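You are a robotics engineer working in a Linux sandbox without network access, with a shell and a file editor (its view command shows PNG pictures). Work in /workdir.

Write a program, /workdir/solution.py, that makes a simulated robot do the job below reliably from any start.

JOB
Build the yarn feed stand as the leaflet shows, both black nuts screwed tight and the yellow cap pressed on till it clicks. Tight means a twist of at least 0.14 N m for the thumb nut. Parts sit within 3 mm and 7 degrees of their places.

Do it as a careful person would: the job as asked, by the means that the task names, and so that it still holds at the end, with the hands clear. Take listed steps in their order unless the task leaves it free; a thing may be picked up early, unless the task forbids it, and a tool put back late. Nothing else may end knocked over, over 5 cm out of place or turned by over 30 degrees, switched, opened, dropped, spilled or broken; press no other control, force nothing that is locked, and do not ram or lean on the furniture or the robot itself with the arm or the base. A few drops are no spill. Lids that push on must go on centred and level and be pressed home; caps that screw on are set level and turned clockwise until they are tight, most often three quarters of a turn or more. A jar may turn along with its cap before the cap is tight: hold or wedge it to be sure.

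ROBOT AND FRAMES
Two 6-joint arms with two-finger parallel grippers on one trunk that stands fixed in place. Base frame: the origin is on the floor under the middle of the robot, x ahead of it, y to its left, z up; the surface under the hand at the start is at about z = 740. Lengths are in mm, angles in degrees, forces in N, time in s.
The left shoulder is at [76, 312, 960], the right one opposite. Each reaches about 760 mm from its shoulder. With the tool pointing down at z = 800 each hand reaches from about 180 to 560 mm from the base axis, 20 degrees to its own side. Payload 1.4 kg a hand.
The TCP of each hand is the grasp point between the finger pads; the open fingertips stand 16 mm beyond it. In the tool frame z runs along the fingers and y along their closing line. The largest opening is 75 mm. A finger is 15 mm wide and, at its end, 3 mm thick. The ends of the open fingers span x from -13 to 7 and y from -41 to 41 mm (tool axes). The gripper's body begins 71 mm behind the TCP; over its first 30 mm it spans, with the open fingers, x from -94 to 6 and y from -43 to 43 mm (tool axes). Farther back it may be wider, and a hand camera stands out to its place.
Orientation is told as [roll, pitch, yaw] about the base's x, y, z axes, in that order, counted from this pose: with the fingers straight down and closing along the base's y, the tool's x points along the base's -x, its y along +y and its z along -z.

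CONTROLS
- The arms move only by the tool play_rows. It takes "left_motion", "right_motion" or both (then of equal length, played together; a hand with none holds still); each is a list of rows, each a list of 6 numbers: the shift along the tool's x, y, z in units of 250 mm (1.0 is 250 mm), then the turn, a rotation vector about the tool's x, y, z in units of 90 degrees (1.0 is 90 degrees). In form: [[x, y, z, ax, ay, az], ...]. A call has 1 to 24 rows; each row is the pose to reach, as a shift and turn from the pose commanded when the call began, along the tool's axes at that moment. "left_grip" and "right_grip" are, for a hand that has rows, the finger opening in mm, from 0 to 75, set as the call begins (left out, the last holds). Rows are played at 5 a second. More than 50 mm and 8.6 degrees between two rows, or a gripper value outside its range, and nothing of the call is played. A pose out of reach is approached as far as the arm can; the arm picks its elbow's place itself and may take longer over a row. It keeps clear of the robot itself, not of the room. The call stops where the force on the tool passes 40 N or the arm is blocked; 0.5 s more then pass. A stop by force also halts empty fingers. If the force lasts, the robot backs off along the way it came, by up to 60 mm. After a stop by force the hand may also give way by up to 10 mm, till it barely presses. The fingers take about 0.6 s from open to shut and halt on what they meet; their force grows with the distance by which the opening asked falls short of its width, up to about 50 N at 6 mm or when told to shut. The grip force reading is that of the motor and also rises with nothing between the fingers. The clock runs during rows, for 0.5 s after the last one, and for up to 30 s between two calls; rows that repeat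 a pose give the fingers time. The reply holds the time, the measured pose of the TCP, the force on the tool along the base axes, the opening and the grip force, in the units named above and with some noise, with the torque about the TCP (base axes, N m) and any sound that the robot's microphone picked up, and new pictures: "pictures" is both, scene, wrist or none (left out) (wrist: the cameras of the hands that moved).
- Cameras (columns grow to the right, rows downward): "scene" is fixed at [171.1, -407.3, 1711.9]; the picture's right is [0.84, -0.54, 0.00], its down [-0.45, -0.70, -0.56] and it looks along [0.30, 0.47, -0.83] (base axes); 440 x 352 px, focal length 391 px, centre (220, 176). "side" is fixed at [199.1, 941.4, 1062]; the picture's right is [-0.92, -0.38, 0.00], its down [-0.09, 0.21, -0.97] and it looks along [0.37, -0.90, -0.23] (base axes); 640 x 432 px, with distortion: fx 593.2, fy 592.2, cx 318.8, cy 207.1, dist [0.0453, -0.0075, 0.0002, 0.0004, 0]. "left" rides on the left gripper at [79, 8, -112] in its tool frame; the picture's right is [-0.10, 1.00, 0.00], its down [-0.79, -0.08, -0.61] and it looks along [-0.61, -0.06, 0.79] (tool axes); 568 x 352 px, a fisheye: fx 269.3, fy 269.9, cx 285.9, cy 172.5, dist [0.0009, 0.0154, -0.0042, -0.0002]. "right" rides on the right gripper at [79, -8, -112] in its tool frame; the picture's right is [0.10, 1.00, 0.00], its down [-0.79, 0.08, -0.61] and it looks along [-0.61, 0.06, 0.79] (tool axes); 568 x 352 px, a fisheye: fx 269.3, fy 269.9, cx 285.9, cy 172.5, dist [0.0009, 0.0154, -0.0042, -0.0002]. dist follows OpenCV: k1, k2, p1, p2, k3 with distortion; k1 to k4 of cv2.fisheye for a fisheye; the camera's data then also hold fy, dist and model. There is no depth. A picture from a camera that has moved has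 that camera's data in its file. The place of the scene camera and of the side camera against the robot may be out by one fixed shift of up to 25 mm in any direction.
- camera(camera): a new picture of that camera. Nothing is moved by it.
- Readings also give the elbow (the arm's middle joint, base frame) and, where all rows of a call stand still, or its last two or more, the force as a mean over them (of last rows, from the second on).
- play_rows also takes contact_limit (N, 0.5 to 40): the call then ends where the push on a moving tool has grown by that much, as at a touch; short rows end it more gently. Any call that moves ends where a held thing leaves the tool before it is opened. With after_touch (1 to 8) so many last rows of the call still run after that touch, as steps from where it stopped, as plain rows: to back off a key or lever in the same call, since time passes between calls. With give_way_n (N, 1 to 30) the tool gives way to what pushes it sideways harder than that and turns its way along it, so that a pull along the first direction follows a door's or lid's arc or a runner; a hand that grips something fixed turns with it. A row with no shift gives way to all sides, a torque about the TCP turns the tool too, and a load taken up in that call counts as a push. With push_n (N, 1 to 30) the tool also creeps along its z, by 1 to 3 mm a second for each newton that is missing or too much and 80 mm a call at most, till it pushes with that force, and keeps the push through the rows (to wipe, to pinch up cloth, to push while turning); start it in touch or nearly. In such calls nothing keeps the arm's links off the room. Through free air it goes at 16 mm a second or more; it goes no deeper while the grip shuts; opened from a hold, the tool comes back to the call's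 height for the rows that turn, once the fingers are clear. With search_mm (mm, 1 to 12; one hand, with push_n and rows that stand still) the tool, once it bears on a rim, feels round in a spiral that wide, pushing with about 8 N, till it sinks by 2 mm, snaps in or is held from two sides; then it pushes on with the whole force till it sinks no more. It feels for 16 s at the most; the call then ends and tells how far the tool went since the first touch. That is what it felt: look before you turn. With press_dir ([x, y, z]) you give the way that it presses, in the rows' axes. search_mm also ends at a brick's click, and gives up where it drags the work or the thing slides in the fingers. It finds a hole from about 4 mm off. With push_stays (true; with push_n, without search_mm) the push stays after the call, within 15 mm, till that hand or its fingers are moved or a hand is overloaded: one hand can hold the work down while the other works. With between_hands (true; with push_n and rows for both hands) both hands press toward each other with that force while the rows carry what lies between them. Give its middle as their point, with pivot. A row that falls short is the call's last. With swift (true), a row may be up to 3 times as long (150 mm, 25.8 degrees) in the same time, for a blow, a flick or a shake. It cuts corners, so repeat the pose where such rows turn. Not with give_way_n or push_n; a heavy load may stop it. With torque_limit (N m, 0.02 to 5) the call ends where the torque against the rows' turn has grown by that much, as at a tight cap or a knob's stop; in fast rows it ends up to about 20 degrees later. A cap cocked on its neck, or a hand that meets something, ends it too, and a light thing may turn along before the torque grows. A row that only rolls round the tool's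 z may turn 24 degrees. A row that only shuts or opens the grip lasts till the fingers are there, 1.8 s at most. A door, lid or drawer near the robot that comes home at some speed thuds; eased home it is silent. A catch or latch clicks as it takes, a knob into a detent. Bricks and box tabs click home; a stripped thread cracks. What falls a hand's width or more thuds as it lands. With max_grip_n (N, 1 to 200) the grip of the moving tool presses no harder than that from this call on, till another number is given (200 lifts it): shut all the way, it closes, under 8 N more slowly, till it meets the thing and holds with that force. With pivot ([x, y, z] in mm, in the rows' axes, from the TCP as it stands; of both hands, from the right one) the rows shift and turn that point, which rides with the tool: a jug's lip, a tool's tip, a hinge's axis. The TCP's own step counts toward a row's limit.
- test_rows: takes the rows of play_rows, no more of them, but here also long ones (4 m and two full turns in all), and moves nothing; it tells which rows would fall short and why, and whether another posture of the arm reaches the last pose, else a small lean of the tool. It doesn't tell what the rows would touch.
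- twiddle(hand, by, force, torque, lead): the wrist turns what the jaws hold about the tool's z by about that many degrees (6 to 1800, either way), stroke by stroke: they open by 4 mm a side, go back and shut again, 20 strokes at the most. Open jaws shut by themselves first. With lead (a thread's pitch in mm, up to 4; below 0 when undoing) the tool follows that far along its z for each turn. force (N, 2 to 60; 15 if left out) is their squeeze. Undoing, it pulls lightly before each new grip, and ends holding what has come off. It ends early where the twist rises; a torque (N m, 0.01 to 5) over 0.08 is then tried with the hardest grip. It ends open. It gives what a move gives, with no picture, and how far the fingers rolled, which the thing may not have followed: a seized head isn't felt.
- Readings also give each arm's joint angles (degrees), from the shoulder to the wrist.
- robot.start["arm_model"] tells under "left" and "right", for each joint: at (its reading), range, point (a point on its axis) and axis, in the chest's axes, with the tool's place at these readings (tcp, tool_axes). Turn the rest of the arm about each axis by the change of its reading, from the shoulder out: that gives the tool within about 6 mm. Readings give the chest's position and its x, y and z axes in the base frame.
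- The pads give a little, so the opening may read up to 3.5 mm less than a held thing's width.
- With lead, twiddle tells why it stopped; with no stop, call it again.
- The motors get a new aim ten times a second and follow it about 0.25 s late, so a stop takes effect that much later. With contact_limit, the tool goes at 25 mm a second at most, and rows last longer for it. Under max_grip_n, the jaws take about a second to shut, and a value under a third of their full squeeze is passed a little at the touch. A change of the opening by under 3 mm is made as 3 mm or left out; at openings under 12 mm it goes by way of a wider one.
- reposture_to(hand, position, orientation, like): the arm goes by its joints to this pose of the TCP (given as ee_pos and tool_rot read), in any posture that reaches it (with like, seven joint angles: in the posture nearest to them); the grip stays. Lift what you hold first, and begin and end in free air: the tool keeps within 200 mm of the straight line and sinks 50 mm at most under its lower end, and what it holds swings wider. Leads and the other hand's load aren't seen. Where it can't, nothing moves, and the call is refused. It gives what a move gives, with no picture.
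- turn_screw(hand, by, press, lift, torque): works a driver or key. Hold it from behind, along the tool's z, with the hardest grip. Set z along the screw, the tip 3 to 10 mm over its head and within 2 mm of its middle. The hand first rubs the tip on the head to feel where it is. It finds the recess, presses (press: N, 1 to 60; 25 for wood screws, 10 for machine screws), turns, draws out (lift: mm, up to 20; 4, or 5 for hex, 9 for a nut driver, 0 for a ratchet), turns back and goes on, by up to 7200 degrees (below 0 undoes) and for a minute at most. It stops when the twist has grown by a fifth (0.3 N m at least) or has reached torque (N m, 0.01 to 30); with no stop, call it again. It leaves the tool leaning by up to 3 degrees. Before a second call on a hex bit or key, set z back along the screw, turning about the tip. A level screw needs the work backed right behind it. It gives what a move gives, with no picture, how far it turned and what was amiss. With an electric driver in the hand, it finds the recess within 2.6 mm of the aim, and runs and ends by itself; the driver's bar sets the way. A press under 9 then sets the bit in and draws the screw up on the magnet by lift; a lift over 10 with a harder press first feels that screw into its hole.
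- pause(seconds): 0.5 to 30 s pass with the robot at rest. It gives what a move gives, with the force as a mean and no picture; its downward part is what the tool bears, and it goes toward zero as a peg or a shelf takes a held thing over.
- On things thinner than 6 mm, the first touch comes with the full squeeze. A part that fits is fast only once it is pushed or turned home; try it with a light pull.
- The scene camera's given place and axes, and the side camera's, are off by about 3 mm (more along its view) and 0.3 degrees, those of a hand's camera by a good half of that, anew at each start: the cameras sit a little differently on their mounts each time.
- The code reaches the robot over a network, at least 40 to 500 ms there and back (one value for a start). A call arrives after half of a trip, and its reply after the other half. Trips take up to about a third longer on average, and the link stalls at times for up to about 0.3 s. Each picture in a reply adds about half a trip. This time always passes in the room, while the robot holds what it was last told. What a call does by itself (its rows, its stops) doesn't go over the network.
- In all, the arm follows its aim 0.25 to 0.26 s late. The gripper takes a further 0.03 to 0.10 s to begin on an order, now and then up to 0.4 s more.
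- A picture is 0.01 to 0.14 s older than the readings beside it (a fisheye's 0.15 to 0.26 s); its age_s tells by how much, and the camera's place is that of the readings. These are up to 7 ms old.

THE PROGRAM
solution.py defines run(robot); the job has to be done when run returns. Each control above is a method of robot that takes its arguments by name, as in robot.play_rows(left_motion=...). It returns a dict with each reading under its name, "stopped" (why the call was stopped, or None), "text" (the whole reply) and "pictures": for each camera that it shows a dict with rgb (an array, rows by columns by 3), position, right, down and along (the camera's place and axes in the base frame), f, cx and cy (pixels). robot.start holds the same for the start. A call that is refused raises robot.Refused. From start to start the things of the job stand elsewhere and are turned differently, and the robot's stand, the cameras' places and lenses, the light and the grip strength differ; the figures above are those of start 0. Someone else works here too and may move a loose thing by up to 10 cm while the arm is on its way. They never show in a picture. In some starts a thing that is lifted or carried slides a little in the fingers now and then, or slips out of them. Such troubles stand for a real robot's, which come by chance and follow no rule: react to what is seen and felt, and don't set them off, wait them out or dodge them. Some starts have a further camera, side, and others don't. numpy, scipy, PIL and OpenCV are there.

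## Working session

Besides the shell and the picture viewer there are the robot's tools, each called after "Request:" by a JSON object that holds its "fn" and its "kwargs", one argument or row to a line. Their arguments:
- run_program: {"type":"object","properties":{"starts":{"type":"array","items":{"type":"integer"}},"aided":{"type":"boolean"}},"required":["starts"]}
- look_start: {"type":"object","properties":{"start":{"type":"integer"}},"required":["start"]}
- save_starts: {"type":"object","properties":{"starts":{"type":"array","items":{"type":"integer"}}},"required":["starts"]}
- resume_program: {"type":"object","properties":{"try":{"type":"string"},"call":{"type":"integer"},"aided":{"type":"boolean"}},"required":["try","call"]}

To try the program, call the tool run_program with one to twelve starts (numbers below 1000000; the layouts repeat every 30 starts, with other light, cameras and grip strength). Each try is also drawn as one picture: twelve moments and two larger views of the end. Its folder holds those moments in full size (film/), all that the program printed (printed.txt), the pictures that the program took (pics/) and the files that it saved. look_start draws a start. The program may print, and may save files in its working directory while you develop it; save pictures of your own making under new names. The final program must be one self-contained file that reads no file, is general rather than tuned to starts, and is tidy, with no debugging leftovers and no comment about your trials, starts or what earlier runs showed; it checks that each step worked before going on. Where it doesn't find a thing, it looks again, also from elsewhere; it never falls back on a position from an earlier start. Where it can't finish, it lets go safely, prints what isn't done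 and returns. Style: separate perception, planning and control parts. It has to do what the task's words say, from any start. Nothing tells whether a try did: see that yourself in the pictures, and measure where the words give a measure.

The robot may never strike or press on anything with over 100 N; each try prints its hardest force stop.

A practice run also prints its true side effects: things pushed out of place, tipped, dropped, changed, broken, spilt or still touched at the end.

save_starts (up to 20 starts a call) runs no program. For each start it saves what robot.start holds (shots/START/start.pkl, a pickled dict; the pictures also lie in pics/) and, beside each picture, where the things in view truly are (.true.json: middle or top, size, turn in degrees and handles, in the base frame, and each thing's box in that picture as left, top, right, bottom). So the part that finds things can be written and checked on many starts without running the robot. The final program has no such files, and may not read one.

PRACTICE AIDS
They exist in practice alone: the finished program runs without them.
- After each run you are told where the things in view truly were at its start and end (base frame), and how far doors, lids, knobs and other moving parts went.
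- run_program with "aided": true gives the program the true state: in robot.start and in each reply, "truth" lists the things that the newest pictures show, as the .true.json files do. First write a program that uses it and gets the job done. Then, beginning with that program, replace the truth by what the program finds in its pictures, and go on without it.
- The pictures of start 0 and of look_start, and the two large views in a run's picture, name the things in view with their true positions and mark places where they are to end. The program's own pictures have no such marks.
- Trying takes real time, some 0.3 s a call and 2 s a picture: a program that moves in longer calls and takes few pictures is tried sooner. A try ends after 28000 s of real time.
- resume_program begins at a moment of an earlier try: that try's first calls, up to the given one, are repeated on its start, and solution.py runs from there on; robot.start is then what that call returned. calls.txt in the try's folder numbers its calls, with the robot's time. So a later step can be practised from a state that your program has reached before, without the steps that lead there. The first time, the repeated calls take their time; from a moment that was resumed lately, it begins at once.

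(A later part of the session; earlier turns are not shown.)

```bash
cd /workdir && cat src/c_perception.py
```

```text
# ======================================================================================
# Perception
# ======================================================================================

def read_tool(reply, side):
    turn = Rotation.from_euler("xyz", reply[side + "_tool_rot"], degrees=True).as_matrix()
    return pose(turn @ TOOL_DOWN, reply[side + "_ee_pos"])


class View:
    """One fisheye picture of a hand camera, with the maps that shapes are matched against."""

    TABLE_COLOUR = np.array([0.72, 1.0, 0.84], np.float32)

    def __init__(self, picture, hand):
        self.hand = hand
        self.focal = np.array([picture["f"], picture["fy"]])
        self.centre = np.array([picture["cx"], picture["cy"]])
        self.distortion = np.r_[np.asarray(picture["dist"])[::-1], 1.0]
        raw = picture["rgb"].astype(np.float32) + 1
        smooth = cv2.GaussianBlur(raw, (0, 0), 0.8)
        red, blue = smooth[..., 0] / smooth[..., 1], smooth[..., 2] / smooth[..., 1]
        table = (red > 0.55) & (red < 0.85) & (blue > 0.68) & (blue < 0.98) & (blue > red) & (smooth[..., 1] > 45)
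        if table.mean() > 0.05:
            hand.table_colour = np.median(smooth[table], axis=0)
        gain = self.TABLE_COLOUR / hand.table_colour
        self.rgb, self.hsv = raw * gain, cv2.cvtColor(smooth * gain, cv2.COLOR_RGB2HSV)
        self.last = np.array(raw.shape[1::-1]) - 1
        self.maps = {}

    def project(self, points):
        off_axis = np.hypot(points[..., 0], points[..., 1]) + 1e-9
        angle = np.minimum(np.arctan2(off_axis, points[..., 2]), 1.5)
        bent = angle * np.polyval(self.distortion, angle ** 2)
        return points[..., :2] * (bent / off_axis)[..., None] * self.focal + self.centre

    def rays(self, pixels):
        flat = (pixels - self.centre) / self.focal
        angle = bent = np.linalg.norm(flat, axis=-1, keepdims=True) + 1e-9
        for _ in range(5):
            angle = bent / np.polyval(self.distortion, angle ** 2)
        return np.concatenate([flat / bent * np.sin(angle), np.cos(angle)], -1)

    def shows(self, pixels):
        in_frame = ((pixels > 3) & (pixels < self.last - 3)).all(-1)
        return in_frame & (np.linalg.norm((pixels - self.centre) / self.focal, axis=-1) < 1.06)

    def index(self, pixels):
        whole = np.clip(pixels + 0.5, 0, self.last).astype(int)
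        return whole[..., 1], whole[..., 0]

    def colour(self, name):
        """How well each pixel has the named colour, 0 to 1."""
        if name not in self.maps:
            hue, saturation, value = cv2.split(self.hsv)
            channels = ((hue + 60) % 360 - 60, saturation, value)
            fits = [np.clip(np.minimum(channel - low, high - channel) / soft + 0.5, 0, 1)
                    for channel, (low, high), soft in zip(channels, COLOURS[name], (5, 0.08, 0.2))]
            self.maps[name] = fits[0] * fits[1] * fits[2]
        return self.maps[name]

    def edge_maps(self, blur):
        """Strength of edges across each of eight directions, 0 to 1."""
        if blur not in self.maps:
            red, green, blue = cv2.split(cv2.GaussianBlur(np.log(self.rgb + 0.12), (0, 0), blur))
            features = np.dstack([red - green, blue - green, 0.45 * green]) * blur
            dx, dy = cv2.Sobel(features, cv2.CV_32F, 1, 0), cv2.Sobel(features, cv2.CV_32F, 0, 1)
            xx, xy, yy = (dx * dx).sum(2), (dx * dy).sum(2), (dy * dy).sum(2)
            angles = np.arange(8, dtype=np.float32)[:, None, None] * np.float32(np.pi / 8)
            power = xx * np.cos(angles) ** 2 + xy * np.sin(2 * angles) + yy * np.sin(angles) ** 2
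            self.maps[blur] = np.sqrt(np.clip(power, 0, 1))
        return self.maps[blur]

    def find_edges(self, pixels, normals, reach):
        """Offset along each normal to the likeliest edge near the pixel, and that edge's contrast."""
        steps = np.arange(-np.ceil(2 * reach) - 1, np.ceil(2 * reach) + 1.1, 0.5)
        along, profile = normals[:, ::-1] * [1, -1], 0
        for side in (-1, 0, 1):
            grid = ((pixels + side * along)[:, None] + steps[:, None] * normals[:, None]).astype(np.float32)
            profile = profile + cv2.remap(self.rgb, grid[..., 0], grid[..., 1], cv2.INTER_CUBIC) / 3
        slope = np.linalg.norm(profile[:, 2:] - profile[:, :-2], axis=2)
        before, here, after, steps = slope[:, :-2], slope[:, 1:-1], slope[:, 2:], steps[2:-2]
        merit = ((here >= before) & (here > after)) * np.sqrt(here) * np.exp(-0.5 * (steps / reach) ** 2)
        best = (np.arange(len(pixels)), merit.argmax(1))
        curve = np.minimum(before[best] - 2 * here[best] + after[best], -1e-9)
        offset = steps[best[1]] + np.clip(0.25 * (before[best] - after[best]) / curve, -0.5, 0.5)
        return offset, np.where(merit[best] > 0, here[best], 0)


class Belief:
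    """A Kalman filter over all that is estimated; its users each own a block of the state."""

    def __init__(self):
        self.mean, self.cov = np.zeros(0), np.zeros((0, 0))

    def add(self, cov, mean=0.0):
        block = slice(len(self.mean), len(self.mean) + len(cov))
        self.mean, self.cov = np.pad(self.mean, (0, len(cov))), np.pad(self.cov, (0, len(cov)))
        self.mean[block], self.cov[block, block] = mean, cov
        return block

    def fade(self, block, keep, cov):
        """Keeps a share of what is known of the block and adds new uncertainty."""
        self.mean[block] *= keep
        self.cov[block] *= keep
        self.cov[:, block] *= keep
        self.cov[block, block] += cov

    def redefine(self, block, slope):
        """Restarts the block at zero as a linear function of the state so far."""
        rows = slope @ self.cov
        self.cov[block], self.cov[:, block] = rows, rows.T
        self.cov[block, block], self.mean[block] = rows @ slope.T, 0

    def fuse(self, predict, information):
        """`predict` gives a measurement's slope in the state and what it leaves unexplained."""
        prior = self.mean.copy()
        for _ in range(3):
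            slope, rest = predict()
            cross = self.cov @ slope.T
            gain = cross @ np.linalg.solve(np.eye(len(rest)) + information @ slope @ cross, information)
            self.mean = prior + gain @ (rest + slope @ (self.mean - prior))
        self.cov -= gain @ cross.T
        self.cov = (self.cov + self.cov.T) / 2


class Hand:
    """Where a hand and its camera truly are, from the readings and the arm's learnt errors."""

    WOBBLE = spread(0.7, 0.16 * DEG)

    def __init__(self, belief, start, side):
        self.belief, self.side, self.chain = belief, side, Chain(start, side)
        seats = np.zeros((36, 36))
        for i, axis in enumerate(self.chain.axes):
            seat = spread(2.5 if i == 0 else 0.7, 0.08 * DEG)
            seat[3:, 3:] += np.outer(axis, axis) * (1.8 * DEG) ** 2
            seats[6 * i:6 * i + 6, 6 * i:6 * i + 6] = seat
        self.seats = belief.add(seats)
        self.sag = belief.add(np.diag(np.radians([0, 1, 1, 3, 4, 1]) ** 2), np.radians([0, 0, 0, 5, 3, 0]))
        self.play = belief.add(np.diag([0.15, 0.05, 0.05, 0.05, 0.1, 0.1]) ** 2, [0.55, 0.06, 0.04, 0.02, 0.19, 0.1])
        self.wobble = belief.add(self.WOBBLE)
        self.mount = belief.add(spread(1.8, 0.25 * DEG))
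        picture = start["pictures"][side]
        camera = pose(np.c_[picture["right"], picture["down"], picture["along"]], picture["position"])
        self.camera_in_tool = twist(untwist(invert(read_tool(start, side)) @ camera))
        self.table_colour = View.TABLE_COLOUR * 110
        self.joints, self.slack, self.opening = self.chain.rest, np.zeros(6), start[side + "_gripper_width"]

    def moved(self, joints, aim, opening):
        """Takes in new readings; what the error model leaves over changes as the arm moves."""
        slack = np.clip(joints - aim, -0.45 * DEG, 0.45 * DEG)
        way = np.linalg.norm(joints - self.joints) + np.linalg.norm(slack - self.slack)
        keep = np.exp(-way / (25 * DEG)) * (1 - 0.12 * min(1, way / DEG))
        self.belief.fade(self.wobble, keep, (1 - keep ** 2) * self.WOBBLE)
        self.joints, self.slack, self.opening = joints, slack, opening

    def strained(self):
        """A load has come or gone, which bends the arm by an unknown amount."""
        self.belief.fade(self.wobble, 1, 6 * self.WOBBLE)

    def levers(self, joints):
        """The lever (m) of the gripper's weight about each joint."""
        return -self.chain.jacobian(joints, (-40, 0, -110))[..., 2, :] / 1000

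    def links(self, joints, slack):
        mean = self.belief.mean
        bent = joints + mean[self.sag] * self.levers(joints) + mean[self.play] * slack
        return self.chain.links(bent, mean[self.seats].reshape(6, 6))

    def tool_at(self, joints, slack=0.0):
        return self.links(joints, slack)[..., 5, :, :] @ self.chain.tool @ twist(self.belief.mean[self.wobble])

    @property
    def pose(self):
        return self.tool_at(self.joints, self.slack)

    @property
    def mounting(self):
        return self.camera_in_tool @ twist(self.belief.mean[self.mount])

    @property
    def camera(self):
        return self.pose @ self.mounting

    def slope(self):
        """The hand's small motion, as a twist in the base frame, for each number of the state."""
        result = np.zeros((6, len(self.belief.mean)))
        links = self.links(self.joints, self.slack)
        points, axes = self.chain.skeleton(links)
        turns = [np.eye(3)] + list(links[:5, :3, :3])
        result[:, self.seats] = np.hstack([adjoint(pose(turn, point)) for turn, point in zip(turns, points)])
        screws = np.c_[np.cross(points, axes), axes].T
        result[:, self.sag], result[:, self.play] = screws * self.levers(self.joints), screws * self.slack
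        result[:, self.wobble] = adjoint(self.pose)
        return result

    def camera_slope(self):
        result = self.slope()
        result[:, self.mount] = adjoint(self.camera)
        return result

    def touches(self, point, height):
        """Takes in that a point of the tool rests on a surface of this height."""
        def predict():
            place = apply(self.pose, point)
            return np.r_[UP, np.cross(place, UP)][None] @ self.slope(), np.array([height - place[2]])

        self.belief.fuse(predict, np.eye(1) / 0.6 ** 2)

    def solids(self):
        """The gripper and the forearm as (frame, solid)."""
        tool = self.pose
        points, axes = self.chain.skeleton(self.links(self.joints, self.slack))
        along = (points[3] - points[2]) / np.linalg.norm(points[3] - points[2])
        forearm = pose(np.c_[np.cross(axes[2], along), axes[2], along], points[2])
        jaws = [tool @ shift(y=side * self.opening / 2) for side in (-1, -1, 1, 1)]
        return list(zip(jaws, FINGERS)) + [(tool, PALM), (forearm, LIMB)]


class Thing:
    """A part or fixture, placed relative to what carries it: a thing, a hand or (None) the table."""

    def __init__(self, belief, kind):
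        self.belief, self.kind, self.shape = belief, kind, SHAPES[kind]
        self.block = belief.add(np.zeros((6, 6)))
        self.parent, self.local = None, np.eye(4)
        self.known, self.fitted = False, False

    @property
    def seat(self):
        return self.local if self.parent is None else self.parent.pose @ self.local

    @property
    def pose(self):
        return self.seat @ twist(self.belief.mean[self.block])

    def held_by(self):
        return self.parent if isinstance(self.parent, Hand) else None

    def slope(self):
        result = np.zeros((6, len(self.belief.mean))) if self.parent is None else self.parent.slope()
        result[:, self.block] += adjoint(pose(self.seat[:3, :3], self.pose[:3, 3]))
        return result

    def put(self, parent, local, cov):
        """Starts the estimate anew at a pose in the parent's frame."""
        self.parent, self.local, self.known = parent, local, True
        self.belief.fade(self.block, 0, cov)

    def pass_to(self, parent):
        """From now on the thing moves with another parent."""
        frame = self.pose
        self.belief.redefine(self.block, adjoint(invert(frame)) @ (self.slope() - parent.slope()))
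        self.parent, self.local = parent, invert(parent.pose) @ frame

    def loosen(self, cov, axes=None):
        """Adds uncertainty, given in the thing's own axes or about another frame."""
        carry = np.eye(6) if axes is None else adjoint(invert(self.pose) @ axes)
        self.belief.fade(self.block, 1, carry @ cov @ carry.T)

    def centred_in(self, hand):
        """Takes in that the fingers have shut evenly on the thing."""
        def predict():
            frame = self.pose @ shift(z=(invert(self.pose) @ hand.pose)[2, 3].clip(0, self.shape.height))
            local = invert(hand.pose) @ frame
            slope = adjoint(pose(local[:3, :3], [0, 0, 0])) @ adjoint(invert(frame)) @ (self.slope() - hand.slope())
            return slope[1:2], -local[1:2, 3]

        self.belief.fuse(predict, np.eye(1) / 0.6 ** 2)


class Match:
    """The fit of one shape to one view; `frame` is the shape's pose in the camera's frame."""

    def __init__(self, view, shape, frame, cov, others):
        self.view, self.shape, self.frame, self.others = view, shape, frame, others
        self.prior, self.cov = frame, cov
        self.information, self.edge_share, self.colour_share, self.contrast = np.zeros((6, 6)), 0.0, 0.0, 0.0
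        self.render()

    def first_hits(self, points):
        """For the rays to points of the shape: their lengths, where they end, and on which solid."""
        points = apply(self.frame, points)
        lengths = np.linalg.norm(points, axis=1)
        rays = points / lengths[:, None]
        own = [(invert(self.frame), solid) for solid in self.shape.solids]
        depths = np.array([solid.hit(back[:3, 3], rays @ back[:3, :3].T) for back, solid in own + self.others])
        depths = np.vstack([np.full(len(rays), 1e6), depths])
        return lengths, depths.min(0), depths.argmin(0) - 1

    def render(self):
        """Picks the samples of edges and of colour that the view should show."""
        shape, view = self.shape, self.view
        edges = shape.edges(invert(self.frame)[:3, 3])
        points = np.vstack([edges[:, :3], shape.inside, shape.around])
        role = np.repeat([0, 1, 2], [len(edges), len(shape.inside), len(shape.around)])
        lengths, depths, hits = self.first_hits(points)
        shown = view.shows(view.project(apply(self.frame, points)))
        alike = np.array([solid.colour == shape.colour for solid in shape.solids]
                         + [solid.colour == shape.colour for _, solid in self.others] + [False])[hits]
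        own = (hits >= 0) & (hits < len(shape.solids))
        self.edges = edges[(shown & (depths > lengths - 0.4))[role == 0]]
        self.inside = points[shown & (role == 1) & own & alike]
        self.around = points[shown & (role == 2) & ~own & ~alike & (depths > lengths)]
        self.exposure = (shown & own)[role == 1].mean()
        self.length = self.outline()[2].sum()

    def outline(self):
        """The edge samples' pixels, normals and lengths in the picture."""
        pixels = self.view.project(apply(self.frame, self.edges[:, :3]))
        along = (self.view.project(apply(self.frame, self.edges[:, :3] + 0.01 * self.edges[:, 3:])) - pixels) * 100
        lengths = np.linalg.norm(along, axis=1) + 1e-9
        return pixels, along[:, ::-1] * [1, -1] / lengths[:, None], np.minimum(lengths, 4)

    def flow(self, points):
        """The points' pixels, and how these move with each number of a twist of the shape."""
        nudges = np.vstack([np.zeros(6), np.eye(6) * 1e-4])
        pixels = self.view.project(apply(self.frame @ twist(nudges), points))
        return pixels[0], (pixels[1:] - pixels[0]) * 1e4

    def blur(self, cov):
        """By how many pixels the edges are uncertain."""
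        flow = self.flow(self.edges[:, :3])[1]
        return np.sqrt(np.einsum("ink,ij,jnk->n", flow, cov, flow).mean())

    def visible(self):
        return self.length > 25 and len(self.edges) >= 12

    def search(self):
        """Narrows down the pose by drawing from its uncertainty and keeping the best draws."""
        cov = self.cov
        for _ in range(7):
            if not self.visible() or (blur := self.blur(cov)) < 1.0:
                return
            values, vectors = np.linalg.eigh(cov)
            draws = RANDOM.normal(size=(1500 if blur > 4 else 500, 6)) * np.sqrt(np.abs(values)) @ vectors.T * 1.3
            draws[0] = 0
            best = draws[np.argsort(-self.merit(draws, 3.0 if blur > 6 else 1.5 if blur > 2 else 1.0))[:12]]
            self.frame = self.frame @ twist(best[:2].mean(0))
            cov = 0.7 * np.cov(best.T) + 0.1 * cov
            self.render()

    def merit(self, draws, blur):
        def pixels(points):
            centre, flow = self.flow(points)
            return self.view.index(centre + np.tensordot(draws, flow, 1))

        some = slice(None, None, len(self.edges) // 250 + 1)
        _, normals, lengths = (part[some] for part in self.outline())
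        direction = np.round(np.arctan2(normals[:, 1], normals[:, 0]) * 8 / np.pi).astype(int) % 8
        merit = self.view.edge_maps(blur)[(direction, *pixels(self.edges[some, :3]))] @ lengths / lengths.sum()
        for points, weight in ((self.inside, 0.4), (self.around, -0.3)):
            if self.shape.colour and len(points) > 8:
                merit += weight * self.view.colour(self.shape.colour)[pixels(points[:70])].mean(1)
        return merit

    def refine(self):
        """Fits the edges to a fraction of a pixel and rates the result."""
        for reach in (2.0, 1.5, 1.0, 1.0):
            if not self.visible():
                return
            pixels, normals, lengths = self.outline()
            offsets, contrast = self.view.find_edges(pixels, normals, reach)
            slope = np.einsum("ink,nk->ni", self.flow(self.edges[:, :3])[1], normals)
            clear = np.clip((contrast - 0.025) / 0.1, 0, 1)
            weights = lengths / 4 * clear / (1 + (offsets / (0.45 * reach)) ** 2) / 0.4 ** 2
            information, pull = slope.T @ (slope * weights[:, None]), slope.T @ (weights * offsets)
            to_prior = untwist(invert(self.frame) @ self.prior)
            step = np.linalg.solve(np.eye(6) + self.cov @ information, self.cov @ pull + to_prior)
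            self.measured = self.frame @ twist(step), np.linalg.solve(
                information + np.diag(np.repeat([1e-3, 1.0], 3)), pull - information @ step)
            self.frame = self.frame @ twist(step)
        self.information = np.linalg.solve(np.eye(6) + information @ self.model_error(), information)
        self.edge_share = lengths @ ((np.abs(offsets - slope @ step) < 0.8) & (contrast > 0.045)) / lengths.sum()
        self.colour_share, around = (self.coloured(points) for points in (self.inside, self.around))
        self.contrast = self.colour_share - around

    def coloured(self, points):
        if not self.shape.colour or len(points) < 4:
            return 0.5
        return self.view.colour(self.shape.colour)[self.view.index(self.view.project(apply(self.frame, points)))].mean()

    def model_error(self):
        """What slightly wrong sizes and edges make of the pose, however many samples there are."""
        middle = self.edges[:, :3].mean(0)
        sight = middle - invert(self.frame)[:3, 3]
        slip = 0.07 + 0.1 * np.linalg.norm(sight) / self.view.focal[0]
        share = 1.3 * slip / np.sqrt(((self.edges[:, :3] - middle) ** 2).sum(1).mean())
        cov = spread(slip, share)
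        cov[:3, :3] += np.outer(sight, sight) * share ** 2
        carry = adjoint(shift(*middle))
        return carry @ cov @ carry.T

    def confirmed(self):
        return self.visible() and self.edge_share > 0.45 and self.edge_share + self.colour_share / 2 > 0.7

    def convincing(self):
        needed = 0.78 if self.shape.size < 45 else 0.66
        return (self.length > 55 and self.exposure > 0.55 and self.edge_share > needed and self.contrast > 0.4
                and self.on_table())

    def on_table(self):
        """Whether the bare ground round the foot has the table's colour; this rules out printed likenesses."""
        foot = self.shape.around * [1.2, 1.2, 0]
        pixels = self.view.project(apply(self.frame, foot))
        bare = self.view.shows(pixels) & (self.first_hits(foot)[2] < 0)
        return bare.mean() < 0.25 or self.view.colour("table")[self.view.index(pixels[bare])].mean() > 0.35


class World:
    """All things and both hands, kept up to date from the hand cameras' pictures."""

    def __init__(self, start):
        self.belief = Belief()
        self.hands = {side: Hand(self.belief, start, side) for side in ("left", "right")}
        self.things = [Thing(self.belief, kind) for kind, count in KIT.items() for _ in range(count)]
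        self.things.append(Thing(self.belief, "mast"))

    def all(self, kind):
        return [thing for thing in self.things if thing.kind == kind]

    def one(self, kind):
        return self.all(kind)[0]

    def standing(self):
        return [thing for thing in self.things if thing.known and not thing.held_by()]

    def solids(self, without=()):
        """The known things' solids as (frame, solid)."""
        frames = [(thing.pose, thing) for thing in self.things if thing.known and thing not in without]
        return [(frame, solid) for frame, thing in frames for solid in thing.shape.solids]

    def relation(self, thing, hand):
        """The thing's pose in the hand's camera, and that pose's slope in the state."""
        frame = thing.pose
        return invert(hand.camera) @ frame, adjoint(invert(frame)) @ (thing.slope() - hand.camera_slope())

    def match(self, thing, view):
        frame, slope = self.relation(thing, view.hand)
        solids = self.solids([thing]) + [pair for hand in self.hands.values() for pair in hand.solids()]
        camera = view.hand.camera
        others = [(invert(place) @ camera, solid) for place, solid in solids]
        sight = apply(frame, thing.shape.centre)
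        sight_line = sight / np.linalg.norm(sight)
        others = [(back, solid) for back, solid in others
                  if np.linalg.norm(np.cross(solid.centre - back[:3, 3], back[:3, :3] @ sight_line))
                  < solid.radius + 1.3 * thing.shape.size + 30]
        match = Match(view, thing.shape, frame, slope @ self.belief.cov @ slope.T, others)
        match.search()
        match.refine()
        return match

    def accept(self, thing, match):
        fitted, rest = match.measured

        def predict():
            frame, slope = self.relation(thing, match.view.hand)
            return slope, untwist(invert(frame) @ fitted) + rest

        self.belief.fuse(predict, match.information)

    def track(self, view):
        """Updates the known things. Gives True for those seen, False for those that should have been."""
        result = {}
        for thing in self.things:
            if thing.known and self.in_sight(thing, view):
                match = self.match(thing, view)
                if match.confirmed():
                    self.accept(thing, match)
                    result[thing] = True
                elif match.visible() and match.exposure > 0.5:
                    result[thing] = False
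        return result

    @staticmethod
    def in_sight(thing, view):
        points = apply(invert(view.hand.camera) @ thing.pose, thing.shape.inside)
        return view.shows(view.project(points)).mean() > 0.1 and np.linalg.norm(points, axis=1).min() < 650

    def support(self, places):
        """Height of the surface at these places: the table, a strip or the base plate."""
        heights = np.full(len(places), TABLE_Z)
        for thing in self.all("strip") + self.all("base"):
            if thing.known:
                slab = thing.shape.solids[0]
                over = (np.abs(apply(invert(thing.pose), places)[:, :2]) < slab.corners.max(0)[:2]).all(1)
                heights[over] = TABLE_Z + slab.corners[:, 2].max()
        return heights

    def candidates(self, shape, view, loose):
        """Upright poses at which the view has the shape's colour inside its outline and not round it."""
        colour, camera = view.colour(shape.colour), view.hand.camera
        pixels = np.argwhere(colour > 0.6)[:, ::-1]
        rays = view.rays(pixels) @ camera[:3, :3].T
        rays = rays[(rays[:, 2] < -0.3) & view.shows(pixels)]
        if len(rays) < 15:
            return []
        rays = rays[RANDOM.integers(len(rays), size=5000)]
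        yaws = RANDOM.uniform(0, shape.period, len(rays))
        points = (rotation(np.outer(yaws, UP)) @ RANDOM.choice(shape.inside, len(rays))[..., None])[..., 0]
        heights = TABLE_Z
        for _ in range(2):
            places = camera[:3, 3] + rays * ((heights + points[:, 2] - camera[2, 3]) / rays[:, 2])[:, None] - points
            heights = self.support(places) if loose else heights
        frames = upright(places, yaws)[(places[:, 0] > 150) & (places[:, 0] < 880) & (np.abs(places[:, 1]) < 600)]
        inside, around = (colour[view.index(view.project(apply(invert(camera) @ frames, points[:50])))].mean(1)
                          for points in (shape.inside, shape.around))
        merit, found = inside - around, []
        while len(found) < 6 and len(merit) and merit.max() > 0.2:
            found.append(frames[merit.argmax()])
            near = np.linalg.norm(frames[:, :3, 3] - found[-1][:3, 3], axis=1) < max(12, 0.3 * shape.size)
            merit[near & (frames[:, :3, 0] @ found[-1][:3, 0] > (0.9 if shape.period > np.pi else -2))] = 0
        return found

    def free(self, thing, frame):
        """Whether the thing would stand clear of all known things there."""
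        points = apply(frame, thing.shape.inside)
        return all((solid.distance(apply(invert(place), points)) < 0).mean() < 0.1
                   for place, solid in self.solids([thing]))

    def discover(self, thing, view):
        """Looks all over the view for a thing whose place is not known."""
        shape, rated = thing.shape, []
        loose = thing.kind not in FIXTURES
        sway = 2 + shape.size / 14
        cov = spread((sway, sway, 0.2), (0, 0, 6 * DEG * bool(shape.period)))
        for frame in self.candidates(shape, view, loose):
            thing.put(None, frame, cov)
            match = self.match(thing, view)
            if match.convincing() and self.free(thing, view.hand.camera @ match.frame):
                rated.append((match.edge_share + match.contrast / 2, frame, match))
        thing.known = False
        if rated:
            _, frame, match = max(rated, key=lambda entry: entry[0])
            thing.put(None, frame, 4 * cov)
            self.accept(thing, match)
            if thing.kind == "block" and not self.one("mast").known:
                self.one("mast").put(thing, shift(z=MAST_IN_BLOCK), spread((0.3, 0.3, 0.2), (0.5 * DEG, 0.5 * DEG, DEG)))
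        return thing.known

    def survey(self, view):
        """Tracks what is known and looks for the rest: first the base, then what the parts lie on."""
        seen = self.track(view)
        for kind in KIT:
            first = {"base": [], "strip": self.all("base")}.get(kind, self.all("base") + self.all("strip"))
            for thing in self.all(kind):
                if not thing.known and all(other.known for other in first):
                    if not self.discover(thing, view):
                        break
                    seen[thing] = True
        return seen
```

```bash
cd /workdir && cat src/d_planning.py src/e_control.py
```

```text
# ======================================================================================
# Planning
# ======================================================================================

class Trouble(Exception):
    """A step has not gone as planned."""


def tilted(tilt):
    """The tool's turn with its fingers pointing down and, by the tilt, outward along x."""
    return rotation(np.multiply.outer(tilt, [0, -1, 0])) @ TOOL_DOWN


def pad_grip(tilt, height, pad=(1, 0, 9)):
    """The tool's pose in a thing's frame with the given point of the pads on its axis at that height."""
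    return pose(tilted(tilt), height * UP - tilted(tilt) @ pad)


def low_grip(tilt, lift=0.0):
    """The tool's pose in a flat thing's frame with the fingertips level with its underside."""
    grip = pad_grip(tilt, 0)
    return shift(z=lift - apply(grip, FINGERTIP)[2]) @ grip


class Handling:
    """How a kind of part is held: its grips, its width, the squeeze, and whether the tips go down to the ground."""

    def __init__(self, grips, width, squeeze, grounded=False):
        self.grips, self.width, self.squeeze, self.grounded = grips, width, squeeze, grounded
        self.opening = min(75.0, width + (16 if width < 36 else 30))


def handling_of(thing):
    shape = thing.shape
    if thing.kind == "mast":
        return Handling([pad_grip(tilt * DEG, 128, (-6, 0, -4)) for tilt in range(30, 81, 5)], 18, 40)
    if thing.kind.endswith("cone"):
        return Handling([pad_grip(tilt * DEG, 66, (-3, 0, 0)) for tilt in range(20, 81, 5)], 42, 22)
    lift = 2.5 if thing.kind == "thumb nut" else 0.0
    return Handling([low_grip(tilt * DEG, lift) for tilt in range(0, 51, 5)], 2 * shape.radius, 25, not lift)


class Place:
    """Where a part goes: on an upright axis of its carrier, entering at one height and resting at another."""

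    def __init__(self, carrier, at, mouth, rest):
        self.carrier, self.at, self.mouth, self.rest = carrier, at, mouth, rest

    def frame(self, height):
        return self.carrier.pose @ shift(*self.at, height)

    def offset(self, thing):
        """The thing's foot, seen from where it is to rest."""
        return (invert(self.frame(self.rest)) @ thing.pose)[:3, 3]


class Planner:
    """Finds joint angles and routes for one arm."""

    def __init__(self, world, side):
        self.world, self.hand, self.chain = world, world.hands[side], world.hands[side].chain
        self.other = next(hand for hand in world.hands.values() if hand is not self.hand)
        self.outward = 1 if side == "left" else -1

    def bearing(self, place):
        """The direction from the arm's foot to a place."""
        offset = np.asarray(place)[..., :2] - self.chain.points[0, :2]
        return np.arctan2(offset[..., 1], offset[..., 0])

    def solve(self, tools, near=None, slack=0.0):
        """Joint readings at which the tool truly is at these poses, and which of them are well in reach."""
        if near is None:
            near = np.zeros(tools.shape[:-2] + (6,)) + np.radians([0, 50, 65, 35, 90, 0])
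            near[..., 0] = self.bearing(tools[..., :3, 3]) * self.chain.axes[0, 2]
        joints, miss = self.chain.solve(tools, near, lambda q: self.hand.tool_at(q, slack))
        room = np.minimum(joints - self.chain.limits[0], self.chain.limits[1] - joints).min(-1)
        return joints, (miss < 0.5) & (room > 4 * DEG) & (joints[..., 2] > 22 * DEG)

    def balls(self, hand, joints, opening):
        """Centres and radii of the balls that fill an arm and what it holds."""
        links = hand.links(joints, 0.0)
        local = GRIPPER_BALLS[:, :4] + np.outer(GRIPPER_BALLS[:, 4], [0, opening / 2, 0, 0])
        for thing in self.world.things:
            if thing.known and thing.held_by() is hand:
                corners = np.vstack([solid.corners for solid in thing.shape.solids] + [thing.shape.inside[:40]])
                local = np.vstack([local, np.c_[apply(invert(hand.pose) @ thing.pose, corners), 0 * corners[:, 0]]])
        points = hand.chain.skeleton(links)[0]
        forearm = points[..., 2:3, :] + np.linspace(0, 1, 6)[:, None] * (points[..., 3:4, :] - points[..., 2:3, :])
        centres = np.concatenate([apply(hand.tool_at(joints), local[:, :3]), forearm], -2)
        return centres, np.r_[local[:, 3], [42] * 6]

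    def clearance(self, joints, opening=None, working=False):
        """For each posture, the gap to the nearest thing, the table and (less a margin) the other arm.

        At work the other arm will make way, and the fingertips and the held thing may touch what they work on.
        """
        centres, radii = self.balls(self.hand, joints, self.hand.opening if opening is None else opening)
        excused = 100 * (working & (radii < 3.6))
        gaps = centres[..., 2] - TABLE_Z + excused
        for thing in self.world.standing():
            frame, ground = thing.pose, thing.fitted or thing.kind in FIXTURES
            near = np.linalg.norm(centres - apply(frame, thing.shape.centre), axis=-1) < thing.shape.size + radii + 60
            near &= (excused == 0) | (not ground)
            if near.any():
                points = apply(invert(frame), centres[near])
                gaps[near] = np.min([gaps[near]] + [solid.distance(points) for solid in thing.shape.solids], axis=0)
        gaps = (gaps - radii).min(-1)
        if not working:
            theirs, their_radii = self.balls(self.other, self.other.joints, self.other.opening)
            apart = cdist(centres.reshape(-1, 3), theirs) - their_radii
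            gaps = np.minimum(gaps, (apart.min(1).reshape(centres.shape[:-1]) - radii).min(-1) - 15)
        return gaps

    def cost(self, tools, opening):
        """For each tool pose a cost that is low where the arm has room and is at ease."""
        joints, reached = self.solve(tools)
        cost = np.full(reached.shape, np.inf)
        if reached.any():
            q = joints[reached]
            gaps = self.clearance(q, opening, working=True)
            cost[reached] = (np.where(gaps < 0.5, np.inf, 3 * np.maximum(0, 1 - gaps / 10) ** 2)
                             + (q[:, 5] / (80 * DEG)) ** 2 + ((q[:, 4] - 90 * DEG) / (40 * DEG)) ** 2
                             + np.maximum(0, (55 * DEG - q[:, 2]) / (20 * DEG)) ** 2)
        return cost

    def turned(self, shape, frame):
        """The frame at each yaw at which the shape looks the same; round shapes get yaws that suit the arm."""
        if shape.period:
            return frame @ upright([0, 0, 0], np.arange(0, 2 * np.pi - 0.1, shape.period))
        return frame @ upright([0, 0, 0], self.bearing(frame[:3, 3]) - yaw_of(frame) + np.arange(-50, 51, 10) * DEG)

    def holding_cost(self, frames, grips, rise, opening):
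        """For each grip and frame, the cost of holding a thing there and so much higher."""
        tools = np.array([[frames @ shift(z=height) @ grip for height in (0, rise)] for grip in grips])
        return self.cost(tools, opening).max(1)

    def grasp(self, thing, handling, place=None):
        """The best grip for taking the thing and for putting it in its place, and that grip's cost."""
        here, grips = self.turned(thing.shape, thing.pose), np.array(handling.grips)
        taking = self.holding_cost(here, grips, 30, handling.opening)
        cost = taking.min(1) + (np.arccos(-grips[:, 2, 2]) / (70 * DEG)) ** 2
        if place:
            there = self.turned(thing.shape, place.frame(place.rest))
            cost += self.holding_cost(there, grips, place.mouth - place.rest + 5, handling.opening).min(1)
        best = cost.argmin()
        return invert(thing.pose) @ here[taking[best].argmin()] @ grips[best], cost[best]

    def facing(self, thing, handling, place):
        """The held thing's best yaw at its place, as a turn from the carrier's axes."""
        grip, rest = invert(thing.pose) @ self.hand.pose, place.frame(place.rest)
        there = self.turned(thing.shape, rest)
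        if not thing.shape.period:
            there = there @ upright([0, 0, 0], np.pi / 2 - np.arctan2(grip[1, 1], grip[0, 1]))
        costs = self.holding_cost(there, [grip], place.mouth - place.rest + 5, handling.opening)[0]
        if not np.isfinite(costs.min()):
            raise Trouble(f"the {thing.kind} cannot be brought to its place with this grip")
        return invert(rest) @ there[costs.argmin()]

    def route(self, goal, opening=None):
        """Corners of a path through joint space that keeps clear, lifting the arm no more than needed."""
        start, home, fallback = self.hand.joints, self.home(), (-np.inf, None)
        lifts = [np.radians([0, -lift, 0, 0, 0, 0]) for lift in (0, 4, 8, 13, 20, 28)]
        options = [[start + lift, goal + lift] for lift in lifts]
        options += [[start + lift, home, goal + lift] for lift in lifts[1:]]
        options += [[start + lift, np.r_[start[0], home[1:]], np.r_[goal[0], home[1:]], goal + lift] for lift in lifts[1:]]
        for corners in options:
            path = self.steps([start, *corners, goal], 12, 4 * DEG)
            gaps = self.clearance(np.vstack([start, path]), opening)
            way = np.r_[0, np.linalg.norm(np.diff(self.chain.forward(np.vstack([start, path]))[:, :3, 3], axis=0), axis=1)].cumsum()
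            wanted = np.minimum(28, np.minimum(gaps[0] - 1 + 0.2 * way, gaps[-1] - 1 + 0.2 * (way[-1] - way)))
            spare = (gaps - wanted).min()
            if spare >= 0:
                return [*corners, goal]
            fallback = max(fallback, (spare, [*corners, goal]), key=lambda entry: entry[0])
        if fallback[0] < -18:
            raise Trouble(f"no clear route for the {self.hand.side} arm")
        return fallback[1]

    def steps(self, corners, length, angle):
        """Joint angles along the corners, so dense that the tool moves and turns no more than given."""
        path = []
        for start, end in zip(corners, corners[1:]):
            tools = self.chain.forward(np.linspace(start, end, 7))
            moves = untwist(invert(tools[:-1]) @ tools[1:])
            count = 6 * max(np.linalg.norm(moves[:, :3], axis=1).max() / length,
                            np.linalg.norm(moves[:, 3:], axis=1).max() / angle)
            path += list(np.linspace(start, end, int(np.ceil(count)) + 1)[1:])
        return np.array(path or [corners[-1]])

    def home(self):
        """A folded posture, high and to the arm's own side."""
        return np.radians([0, 5, 100, 70, 90, 0])

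    def viewpoint(self, target, across=None, distance=200.0):
        """A posture whose camera has a free, near view of the target, if asked across another line of sight."""
        joints = np.radians(RANDOM.uniform([-35, -5, 40, -30, 55, -35], [35, 75, 135, 80, 125, 35], (12000, 6)))
        joints[:, 0] += self.bearing(target) * self.chain.axes[0, 2]
        tools = self.hand.tool_at(joints)
        cameras = tools @ self.hand.mounting
        sight, local = target - cameras[:, :3, 3], apply(invert(cameras), target)
        length = np.linalg.norm(sight, axis=1)
        sideways, downward = np.arctan2(local[:, 0], local[:, 2]), np.arctan2(local[:, 1], local[:, 2])
        dip = np.arcsin(-sight[:, 2] / length)
        cost = np.abs(length - distance) / 100 + ((dip - (30 if across is not None else 50) * DEG) / (20 * DEG)) ** 2
        if across is not None:
            cost += 2 * (sight[:, :2] @ across[:2] / np.linalg.norm(sight[:, :2], axis=1) / np.linalg.norm(across[:2])) ** 2
        clear = (np.abs(sideways) < 40 * DEG) & (downward > -26 * DEG) & (downward < np.abs(sideways) * 0.7 - 17 * DEG)
        order = np.argsort(np.where(clear & (tools[:, 2, 3] > TABLE_Z + 50), cost, np.inf))[:min(250, clear.sum())]
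        cost = cost[order] + 5 * np.maximum(0, 1 - self.clearance(joints[order]) / 45)
        for frame, solid in self.world.solids([thing for thing in self.world.things if thing.held_by()]):
            back = invert(frame)
            rays = -sight[order] / length[order, None] @ back[:3, :3].T
            cost += 2 * (np.abs(solid.hit(apply(back, target), rays) - 130) < 105)
        return joints[order[cost.argmin()]]


# ======================================================================================
# Control
# ======================================================================================

class Arm:
    """Moves one arm by joint angles. Each joint trails its aim by its friction, which is allowed for."""

    ROW_UNITS = np.repeat([250.0, np.pi / 2], 3)
    LAG = np.radians([0.35, 1.3, 0.75, 0.8, 0.65, 0.55])

    def __init__(self, rig, side):
        self.rig, self.side = rig, side
        self.hand, self.plan = rig.world.hands[side], Planner(rig.world, side)
        self.chain = self.hand.chain
        self.command, self.aim = read_tool(rig.robot.start, side), self.chain.rest
        # Every fine move ends with the joints running this way, which brings the tool about straight down.
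        self.run_in = np.radians([0.7 * self.plan.outward, 3.2, -1.0, -1.0, 1.3 * self.plan.outward, 1.2])
        self.lead = np.sign(self.run_in) * self.LAG
        self.force = np.zeros(3)

    def read(self, reply, stopped=False):
        tool = read_tool(reply, self.side)
        joints = self.chain.solve(tool, np.radians(reply[self.side + "_joint angles"])[Chain.JOINTS])[0]
        if stopped:
            self.command, self.aim = tool, joints
        self.hand.moved(joints, self.aim, reply[self.side + "_gripper_width"])
        self.force = np.array(reply.get(self.side + "_mean force", reply[self.side + "_ft_force"]))
        self.torque = np.array(reply[self.side + "_wrist_torque"])

    def play(self, aims, opening=None, **options):
        """Plays one row for each of the joint aims."""
        if opening is not None:
            options[self.side + "_grip"] = float(np.clip(opening, 0, 75))
        for first in range(0, len(aims), 24):
            part = np.array(aims[first:first + 24])
            tools = self.chain.forward(part)
            options[self.side + "_motion"] = (untwist(invert(self.command) @ tools) / self.ROW_UNITS).tolist()
            reply = self.rig.robot.play_rows(**options)
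            self.command, self.aim = tools[-1], part[-1]
            self.rig.read(reply, self)
            if reply["stopped"]:
                break
        return reply

    def follow(self, corners, pace=35.0, rest=2, **options):
        """Runs the aim through the corners at so many mm a row."""
        path = list(self.plan.steps([self.aim, *corners], pace, min(pace / 5, 7) * DEG))
        reply = self.play(path + path[-1:] * rest, **options)
        if reply["stopped"]:
            raise Trouble(f"the {self.side} arm was stopped: {reply['stopped']}")

    def leading(self, start, end):
        """The aim that takes the joints from the start to the end against their friction."""
        return end + self.LAG * np.clip((end - start) / (0.4 * DEG), -1, 1)

    def travel(self, goal, **options):
        corners = [self.hand.joints] + self.plan.route(goal)
        self.follow([self.leading(a, b) for a, b in zip(corners, corners[1:]) if np.abs(b - a).max() > 1e-6], **options)

    def grip(self, opening, **options):
        self.play([self.aim] * 5, opening, **options)

    def settle(self, goal, learn=True, **options):
        """Backs off upward and runs in to the goal, always alike, so that the joints trail alike."""
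        back, end = goal - self.run_in - np.sign(self.run_in) * self.LAG, goal + self.lead
        path = list(self.plan.steps([self.aim, back], 22, 4 * DEG)) + [back] * 2
        reply = self.play(path + list(np.linspace(back, end, 7)[1:]) + [end] * 3, **options)
        if reply["stopped"]:
            raise Trouble(f"the {self.side} arm was stopped: {reply['stopped']}")
        if learn:
            self.lead += 0.4 * np.clip(goal - self.hand.joints, -DEG, DEG)

    def reach(self, tool):
        """The readings at which a fine move leaves the tool truly at this pose."""
        joints, reached = self.plan.solve(tool, slack=-np.clip(self.lead, -0.45 * DEG, 0.45 * DEG))
        if not reached:
            raise Trouble(f"a pose is out of the {self.side} arm's reach")
        return joints

    def glide(self, tool, pace=10.0, **options):
        """Takes the tool along a straight line to a nearby pose."""
        start, corners = self.hand.pose, [self.hand.joints]
        way = untwist(invert(start) @ tool)
        count = int(np.linalg.norm(way[:3]) / 20 + np.linalg.norm(way[3:]) / (12 * DEG)) + 1
        for share in np.arange(1, count + 1) / count:
            corners.append(self.plan.solve(start @ twist(way * share), corners[-1], self.hand.slack)[0])
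        first = corners[0] + 0.7 * (self.leading(corners[0], corners[1]) - corners[1])
        self.follow([first] + [self.leading(a, b) for a, b in zip(corners, corners[1:])], pace, **options)

    def rise(self, height, **options):
        self.glide(shift(z=height) @ self.hand.pose, **options)

    def swing(self, point):
        """How a point of the base frame that rides with the tool moves as the shoulder alone turns downward."""
        return self.chain.jacobian(self.hand.joints, apply(invert(self.hand.pose), point))[:3, 1]

    def dip(self, angle):
        """Turns the shoulder alone; the other joints' friction keeps them where they are."""
        aim = self.aim + angle * np.eye(6)[1]
        self.follow([aim], pace=3.0)


class Rig:
    """The robot with both arms and the picture of the world that its readings and cameras feed."""

    def __init__(self, robot):
        self.robot, self.world = robot, World(robot.start)
        self.arms = {side: Arm(self, side) for side in self.world.hands}

    def other(self, arm):
        return next(other for other in self.arms.values() if other is not arm)

    def read(self, reply, mover=None):
        for arm in self.arms.values():
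            arm.read(reply, stopped=arm is mover and bool(reply["stopped"]))
        self.reply = reply

    def views(self, *arms):
        """Pictures from these hands, taken once they are at rest."""
        reply = self.robot.play_rows(pictures="wrist", **{arm.side + "_motion": [[0.0] * 6] * 2 for arm in arms})
        self.read(reply)
        return [View(reply["pictures"][arm.side], arm.hand) for arm in arms]

    def look(self, *arms):
        """Updates the world. Gives True for things seen, False for those only missed."""
        seen = {}
        for view in self.views(*arms):
            for thing, found in self.world.survey(view).items():
                seen[thing] = found or seen.get(thing, False)
        return seen
```

```bash
cd /workdir && cat src/f_job.py dev/harness.py dev/exp8.py dev/build.py dev/replay.py dev/pv.py
```

```text
# ======================================================================================
# Job
# ======================================================================================

def note(*words):
    pass


class Job:
    def __init__(self, robot):
        self.rig = Rig(robot)
        self.world, self.arms = self.rig.world, self.rig.arms
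        self.base = self.world.one("base")

    # ---------------------------------------------------------------- finding

    def survey(self):
        for arm in self.arms.values():
            arm.grip(0)
        for yaw, tilt, x, y in ((0, 0, 290, 220), (-20, 8, 410, 120)):
            for arm in self.arms.values():
                side = arm.plan.outward
                arm.travel(arm.reach(upright([x, y * side, TABLE_Z + 220], yaw * side * DEG) @ pose(tilted(tilt * DEG), [0, 0, 0])))
                self.rig.look(arm)
        for arm in self.arms.values():
            arm.travel(arm.plan.home())
        note("unknown", [thing.kind for thing in self.world.things if not thing.known])

    def watch(self, arm, target):
        """Brings the other hand's camera to where it sees the target across this hand's line of sight."""
        other = self.rig.other(arm)
        other.travel(other.plan.viewpoint(target, target - arm.hand.camera[:3, 3]), opening=0)

    # ---------------------------------------------------------------- taking

    def take(self, arm, thing, handling, grip):
        look, hand = self.rig.look, arm.hand
        arm.travel(arm.reach(thing.pose @ grip) - 2.5 * arm.run_in, opening=handling.opening)
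        if not look(arm).get(thing):
            raise Trouble(f"the {thing.kind} is not where it was")
        for attempt in range(4):
            foot = thing.pose[:3, 3]
            down = arm.swing(foot)
            above = down / down[2] * (5 if handling.grounded else 0)
            arm.settle(arm.reach(shift(*above) @ thing.pose @ grip))
            if not look(arm).get(thing):
                raise Trouble(f"the {thing.kind} is not where it was")
            miss = untwist(invert(shift(*above) @ thing.pose @ grip) @ hand.pose)
            note("take", thing.kind, miss[:3], miss[3:] / DEG)
            if np.linalg.norm(miss[:3]) < (2.5 if handling.grounded else 1.5):
                break
        if handling.grounded:
            arm.dip(0.7 * DEG + 9 / -down[2])
            note("  down", (hand.pose @ invert(grip))[:3, 3] - thing.pose[:3, 3], arm.force)
        arm.grip(0, max_grip_n=handling.squeeze)
        hand.strained()
        thing.loosen(spread((2, 2, 0.1), (0.3 * DEG, 0.3 * DEG, 4 * DEG * bool(thing.shape.period))))
        seen = look(arm).get(thing)
        note("  shut", seen, hand.opening, (invert(hand.pose) @ thing.pose)[:3, 3], (hand.pose @ invert(grip))[:3, 3] - thing.pose[:3, 3])
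        if not (seen and abs(hand.opening - handling.width + 1) < 4):
            raise Trouble(f"the fingers did not get the {thing.kind}")
        thing.centred_in(hand)
        if handling.grounded:
            hand.touches(FINGERTIP, thing.pose[2, 3])
        thing.pass_to(hand)
        arm.rise(38 if thing.kind == "mast" else 22)
        hand.strained()

    # ---------------------------------------------------------------- fitting

    def aim_error(self, arm, thing, place):
        """Where the shoulder's swing would take the thing's foot past the mouth, and the foot's height over it."""
        offset = thing.pose[:3, 3] - place.frame(place.mouth)[:3, 3]
        down = arm.swing(thing.pose[:3, 3])
        return np.r_[(offset - down * (offset[2] + 1) / down[2])[:2], offset[2]]

    def holding(self, arm, thing, frame):
        return arm.reach(frame @ invert(thing.pose) @ arm.hand.pose)

    def line_up(self, arm, thing, place, facing, tolerance):
        for _ in range(5):
            for _ in range(5):
                down = arm.swing(thing.pose[:3, 3])
                arm.settle(self.holding(arm, thing, shift(*(down / down[2] * 5)) @ place.frame(place.mouth - 1) @ facing))
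                note("     settle", self.aim_error(arm, thing, place))
                if np.hypot(*self.aim_error(arm, thing, place)[:2]) < tolerance:
                    break
            seen = self.rig.look(*self.arms.values())
            note("   look", seen.get(thing), seen.get(place.carrier), self.aim_error(arm, thing, place),
                 untwist(invert(place.frame(place.mouth) @ facing) @ thing.pose)[3:] / DEG)
            if np.hypot(*self.aim_error(arm, thing, place)[:2]) < tolerance + 0.2:
                return

    def engage(self, arm, thing, place):
        lever = -arm.swing(thing.pose[:3, 3])[2]
        arm.dip((self.aim_error(arm, thing, place)[2] + 4) / lever)
        for _ in range(4):
            note("   engage", place.offset(thing) - (place.mouth - place.rest) * UP, arm.force)
            if self.aim_error(arm, thing, place)[2] < -2.5:
                return True
            arm.dip(0.45 * DEG)
        return self.aim_error(arm, thing, place)[2] < -2.5

    def lower(self, arm, thing, place, facing):
        for _ in range(6):
            height = place.offset(thing)[2]
            if height < 1.0:
                break
            goal = place.frame(place.rest + max(height - 25, -2.5)) @ facing
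            arm.glide(goal @ invert(thing.pose) @ arm.hand.pose, pace=6)
            note("   lower", place.offset(thing), arm.force)

    def present(self, arm, thing, handling, place):
        facing = arm.plan.facing(thing, handling, place)
        arm.travel(self.holding(arm, thing, place.frame(place.mouth + 8) @ facing) - arm.run_in)
        self.watch(arm, place.frame(place.mouth)[:3, 3])
        thing.loosen(spread((1, 0.3, 1), (0.7 * DEG, 2 * DEG, 0.7 * DEG)), arm.hand.pose)
        seen = self.rig.look(*self.arms.values())
        note("present", thing.kind, seen.get(thing), (invert(arm.hand.pose) @ thing.pose)[:3, 3], arm.hand.opening)
        return facing

    def release(self, arm, thing, handling, place):
        frame = invert(place.frame(place.rest)) @ thing.pose
        arm.grip(handling.opening)
        thing.put(place.carrier, shift(*place.at, place.rest) @ upright([0, 0, 0], yaw_of(frame)),
                  spread((0.7, 0.7, 1.5), (DEG, DEG, 2 * DEG * bool(thing.shape.period))))
        thing.fitted = True
        arm.rise(25)
        arm.hand.strained()
        seen = self.rig.look(*self.arms.values())
        note("released", seen.get(thing), place.offset(thing), lean_of(thing.pose) / DEG)

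    def fit(self, arm, thing, place):
        handling = handling_of(thing)
        other = self.rig.other(arm)
        other.travel(other.plan.home())
        grip, cost = arm.plan.grasp(thing, handling, place)
        note("plan", arm.side, thing.kind, round(cost, 2), round(np.arccos(-grip[2, 2]) / DEG))
        self.take(arm, thing, handling, grip)
        facing = self.present(arm, thing, handling, place)
        for _ in range(3):
            self.line_up(arm, thing, place, facing, 0.9)
            if self.engage(arm, thing, place):
                break
        else:
            raise Trouble(f"the {thing.kind} does not go on")
        self.lower(arm, thing, place, facing)
        self.release(arm, thing, handling, place)

    def part(self, kind, side):
        loose = [thing for thing in self.world.all(kind) if thing.known and not thing.fitted]
        return max(loose, key=lambda thing: thing.pose[1, 3] * self.arms[side].plan.outward)
import pickle,time,os,traceback
np.set_printoptions(precision=2,suppress=True,linewidth=200)
class Logged:
    def __init__(s,robot): s.r=robot; s.start=robot.start; s.log=[]; s.Refused=robot.Refused; s.n=0
    def __getattr__(s,name):
        if name.startswith('__') or name=='r': raise AttributeError(name)
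        def f(**k):
            r=getattr(s.r,name)(**k); s.n+=1; s.log.append((name,k,r))
            if r.get('stopped'): print('   [call %d stopped: %s]'%(s.n,r['stopped']))
            for l in r['text'].split('\n'):
                if any(w in l.lower() for w in('sound','heard','click','thud','crack','microphone')): print('   [call %d: %s]'%(s.n,l))
            return r
        return f
    def save(s): pickle.dump((s.start,s.log),open('log.pkl','wb'))
CUR=[None]
def note(*w): print('[%d]'%CUR[0].n,*w)
def run(robot):
    robot=Logged(robot); CUR[0]=robot
    try: experiment(robot)
    except Exception: print(traceback.format_exc())
    robot.save()
_read=Rig.read
def _rd(self,reply,mover=None):
    _read(self,reply,mover); n=CUR[0].n; RIG[0]=self
    TRACE[n]=(mover.side if mover else None,{s:(a.aim.copy(),a.hand.joints.copy(),a.force.copy(),a.torque.copy(),a.hand.opening) for s,a in self.arms.items()},reply['time_s'])
Rig.read=_rd; TRACE={}; RIG=[None]
def trace(side,a,b):
    last=None
    for n in range(a,b+1):
        if n not in TRACE: continue
        m,d,t=TRACE[n]; aim,q,f,tq,w=d[side]
        print(n,'%.1f'%t,(m or '-')[0],'dq',(q-(q if last is None else last))/DEG,'lag',(aim-q)/DEG,'F',f.round(1),'T',tq); last=q
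def experiment(robot):
    j=Job(robot); j.survey(); z=COLLAR_TOP
    for kind,h in(('tension disc',9),('wax ring',12),('brass weight',10)):
        j.fit(j.arms['left'],j.part(kind,'left'),Place(j.base,POSTS['left'],POST_TOP,z)); z+=h
    for s in('left','right'):
        j.fit(j.arms[s],j.part('cone seat',s),Place(j.base,SPINDLES[s],SPINDLE_TOP,PLATE_TOP))
    j.fit(j.arms['right'],j.world.one('red cone'),Place(j.base,SPINDLES['left'],SPINDLE_TOP,PLATE_TOP+11))
    j.fit(j.arms['left'],j.world.one('blue cone'),Place(j.base,SPINDLES['right'],SPINDLE_TOP,PLATE_TOP+11))
    j.fit(j.arms['right'],j.world.one('mast'),Place(j.base,SOCKET,SOCKET_TOP,PLATE_TOP))
"""build.py [dev file ...] : concatenates src/*.py (+ dev extras) into solution.py; lib.py is the plain library"""
import glob,sys
src=''.join(open(f).read() for f in sorted(glob.glob('/workdir/src/*.py')))
open('/workdir/dev/lib.py','w').write(src)
if len(sys.argv)>1 and sys.argv[1]=='lib': sys.exit()
open('/workdir/solution.py','w').write(src+''.join('\n\n'+open('/workdir/dev/'+f).read() for f in sys.argv[1:]))
"""replay.py RUN [code to run at the end]: runs solution.py against a run's logged replies"""
import sys,glob,pickle,os,time
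os.environ['OMP_NUM_THREADS']=os.environ['OPENBLAS_NUM_THREADS']='1'
d=sorted(glob.glob('/workdir/runs/'+sys.argv[1]+'*'))[-1]
S,LOG=pickle.load(open(d+'/log.pkl','rb'))
class End(BaseException): pass
class Fake:
    class Refused(Exception): pass
    start=S; n=0; stop=int(os.environ.get('STOP',len(LOG)))
    def __getattr__(s,name):
        def f(**k):
            if s.n>=s.stop: raise End
            r=LOG[s.n][2]; s.n+=1; return r
        return f
os.makedirs('/tmp/rp',exist_ok=True); os.chdir('/tmp/rp')
G={}; exec(compile(open(os.environ.get('SOL','/workdir/solution.py')).read(),'solution.py','exec'),G)
if os.environ.get('PRE'): exec(os.environ['PRE'],G)
t=time.time()
try: G['run'](Fake())
except End: print('log ended',round(time.time()-t),'s')
if len(sys.argv)>2: G['LOG']=LOG; exec(sys.argv[2],G)
"""pv.py RUN COLS SCALE CROPW name... : crops (centred on the fingertips unless name@x,y) -> tmp/m.png"""
import sys,cv2,glob,numpy as np,os
d=sorted(glob.glob('/workdir/runs/'+sys.argv[1]+'*'))[-1]; cols=int(sys.argv[2]); sc=float(sys.argv[3]); W=int(sys.argv[4]); ims=[]
for a in sys.argv[5:]:
    n,_,c=a.partition('@')
    for f in sorted(glob.glob(f'{d}/pics/{n}*.png')):
        im=cv2.imread(f)
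        if 'left' in f[-10:] or 'right' in f[-10:]: im=np.ascontiguousarray(im[::-1,::-1])
        if W:
            x,y=map(int,c.split(',')) if c else (284,215); H=W*3//4
            im=cv2.getRectSubPix(im,(W,H),(x,y))
        else: im=cv2.resize(im,(568,352))
        im=(255*(im/255)**.8).astype(np.uint8)
        im=cv2.resize(im,None,fx=sc,fy=sc,interpolation=cv2.INTER_CUBIC); cv2.putText(im,os.path.basename(f)[:-4],(5,18),0,.55,(0,255,255),2); ims.append(im)
while len(ims)%cols: ims.append(ims[0]*0)
cv2.imwrite('/workdir/tmp/m.png',np.vstack([np.hstack(ims[i:i+cols]) for i in range(0,len(ims),cols)]))
```

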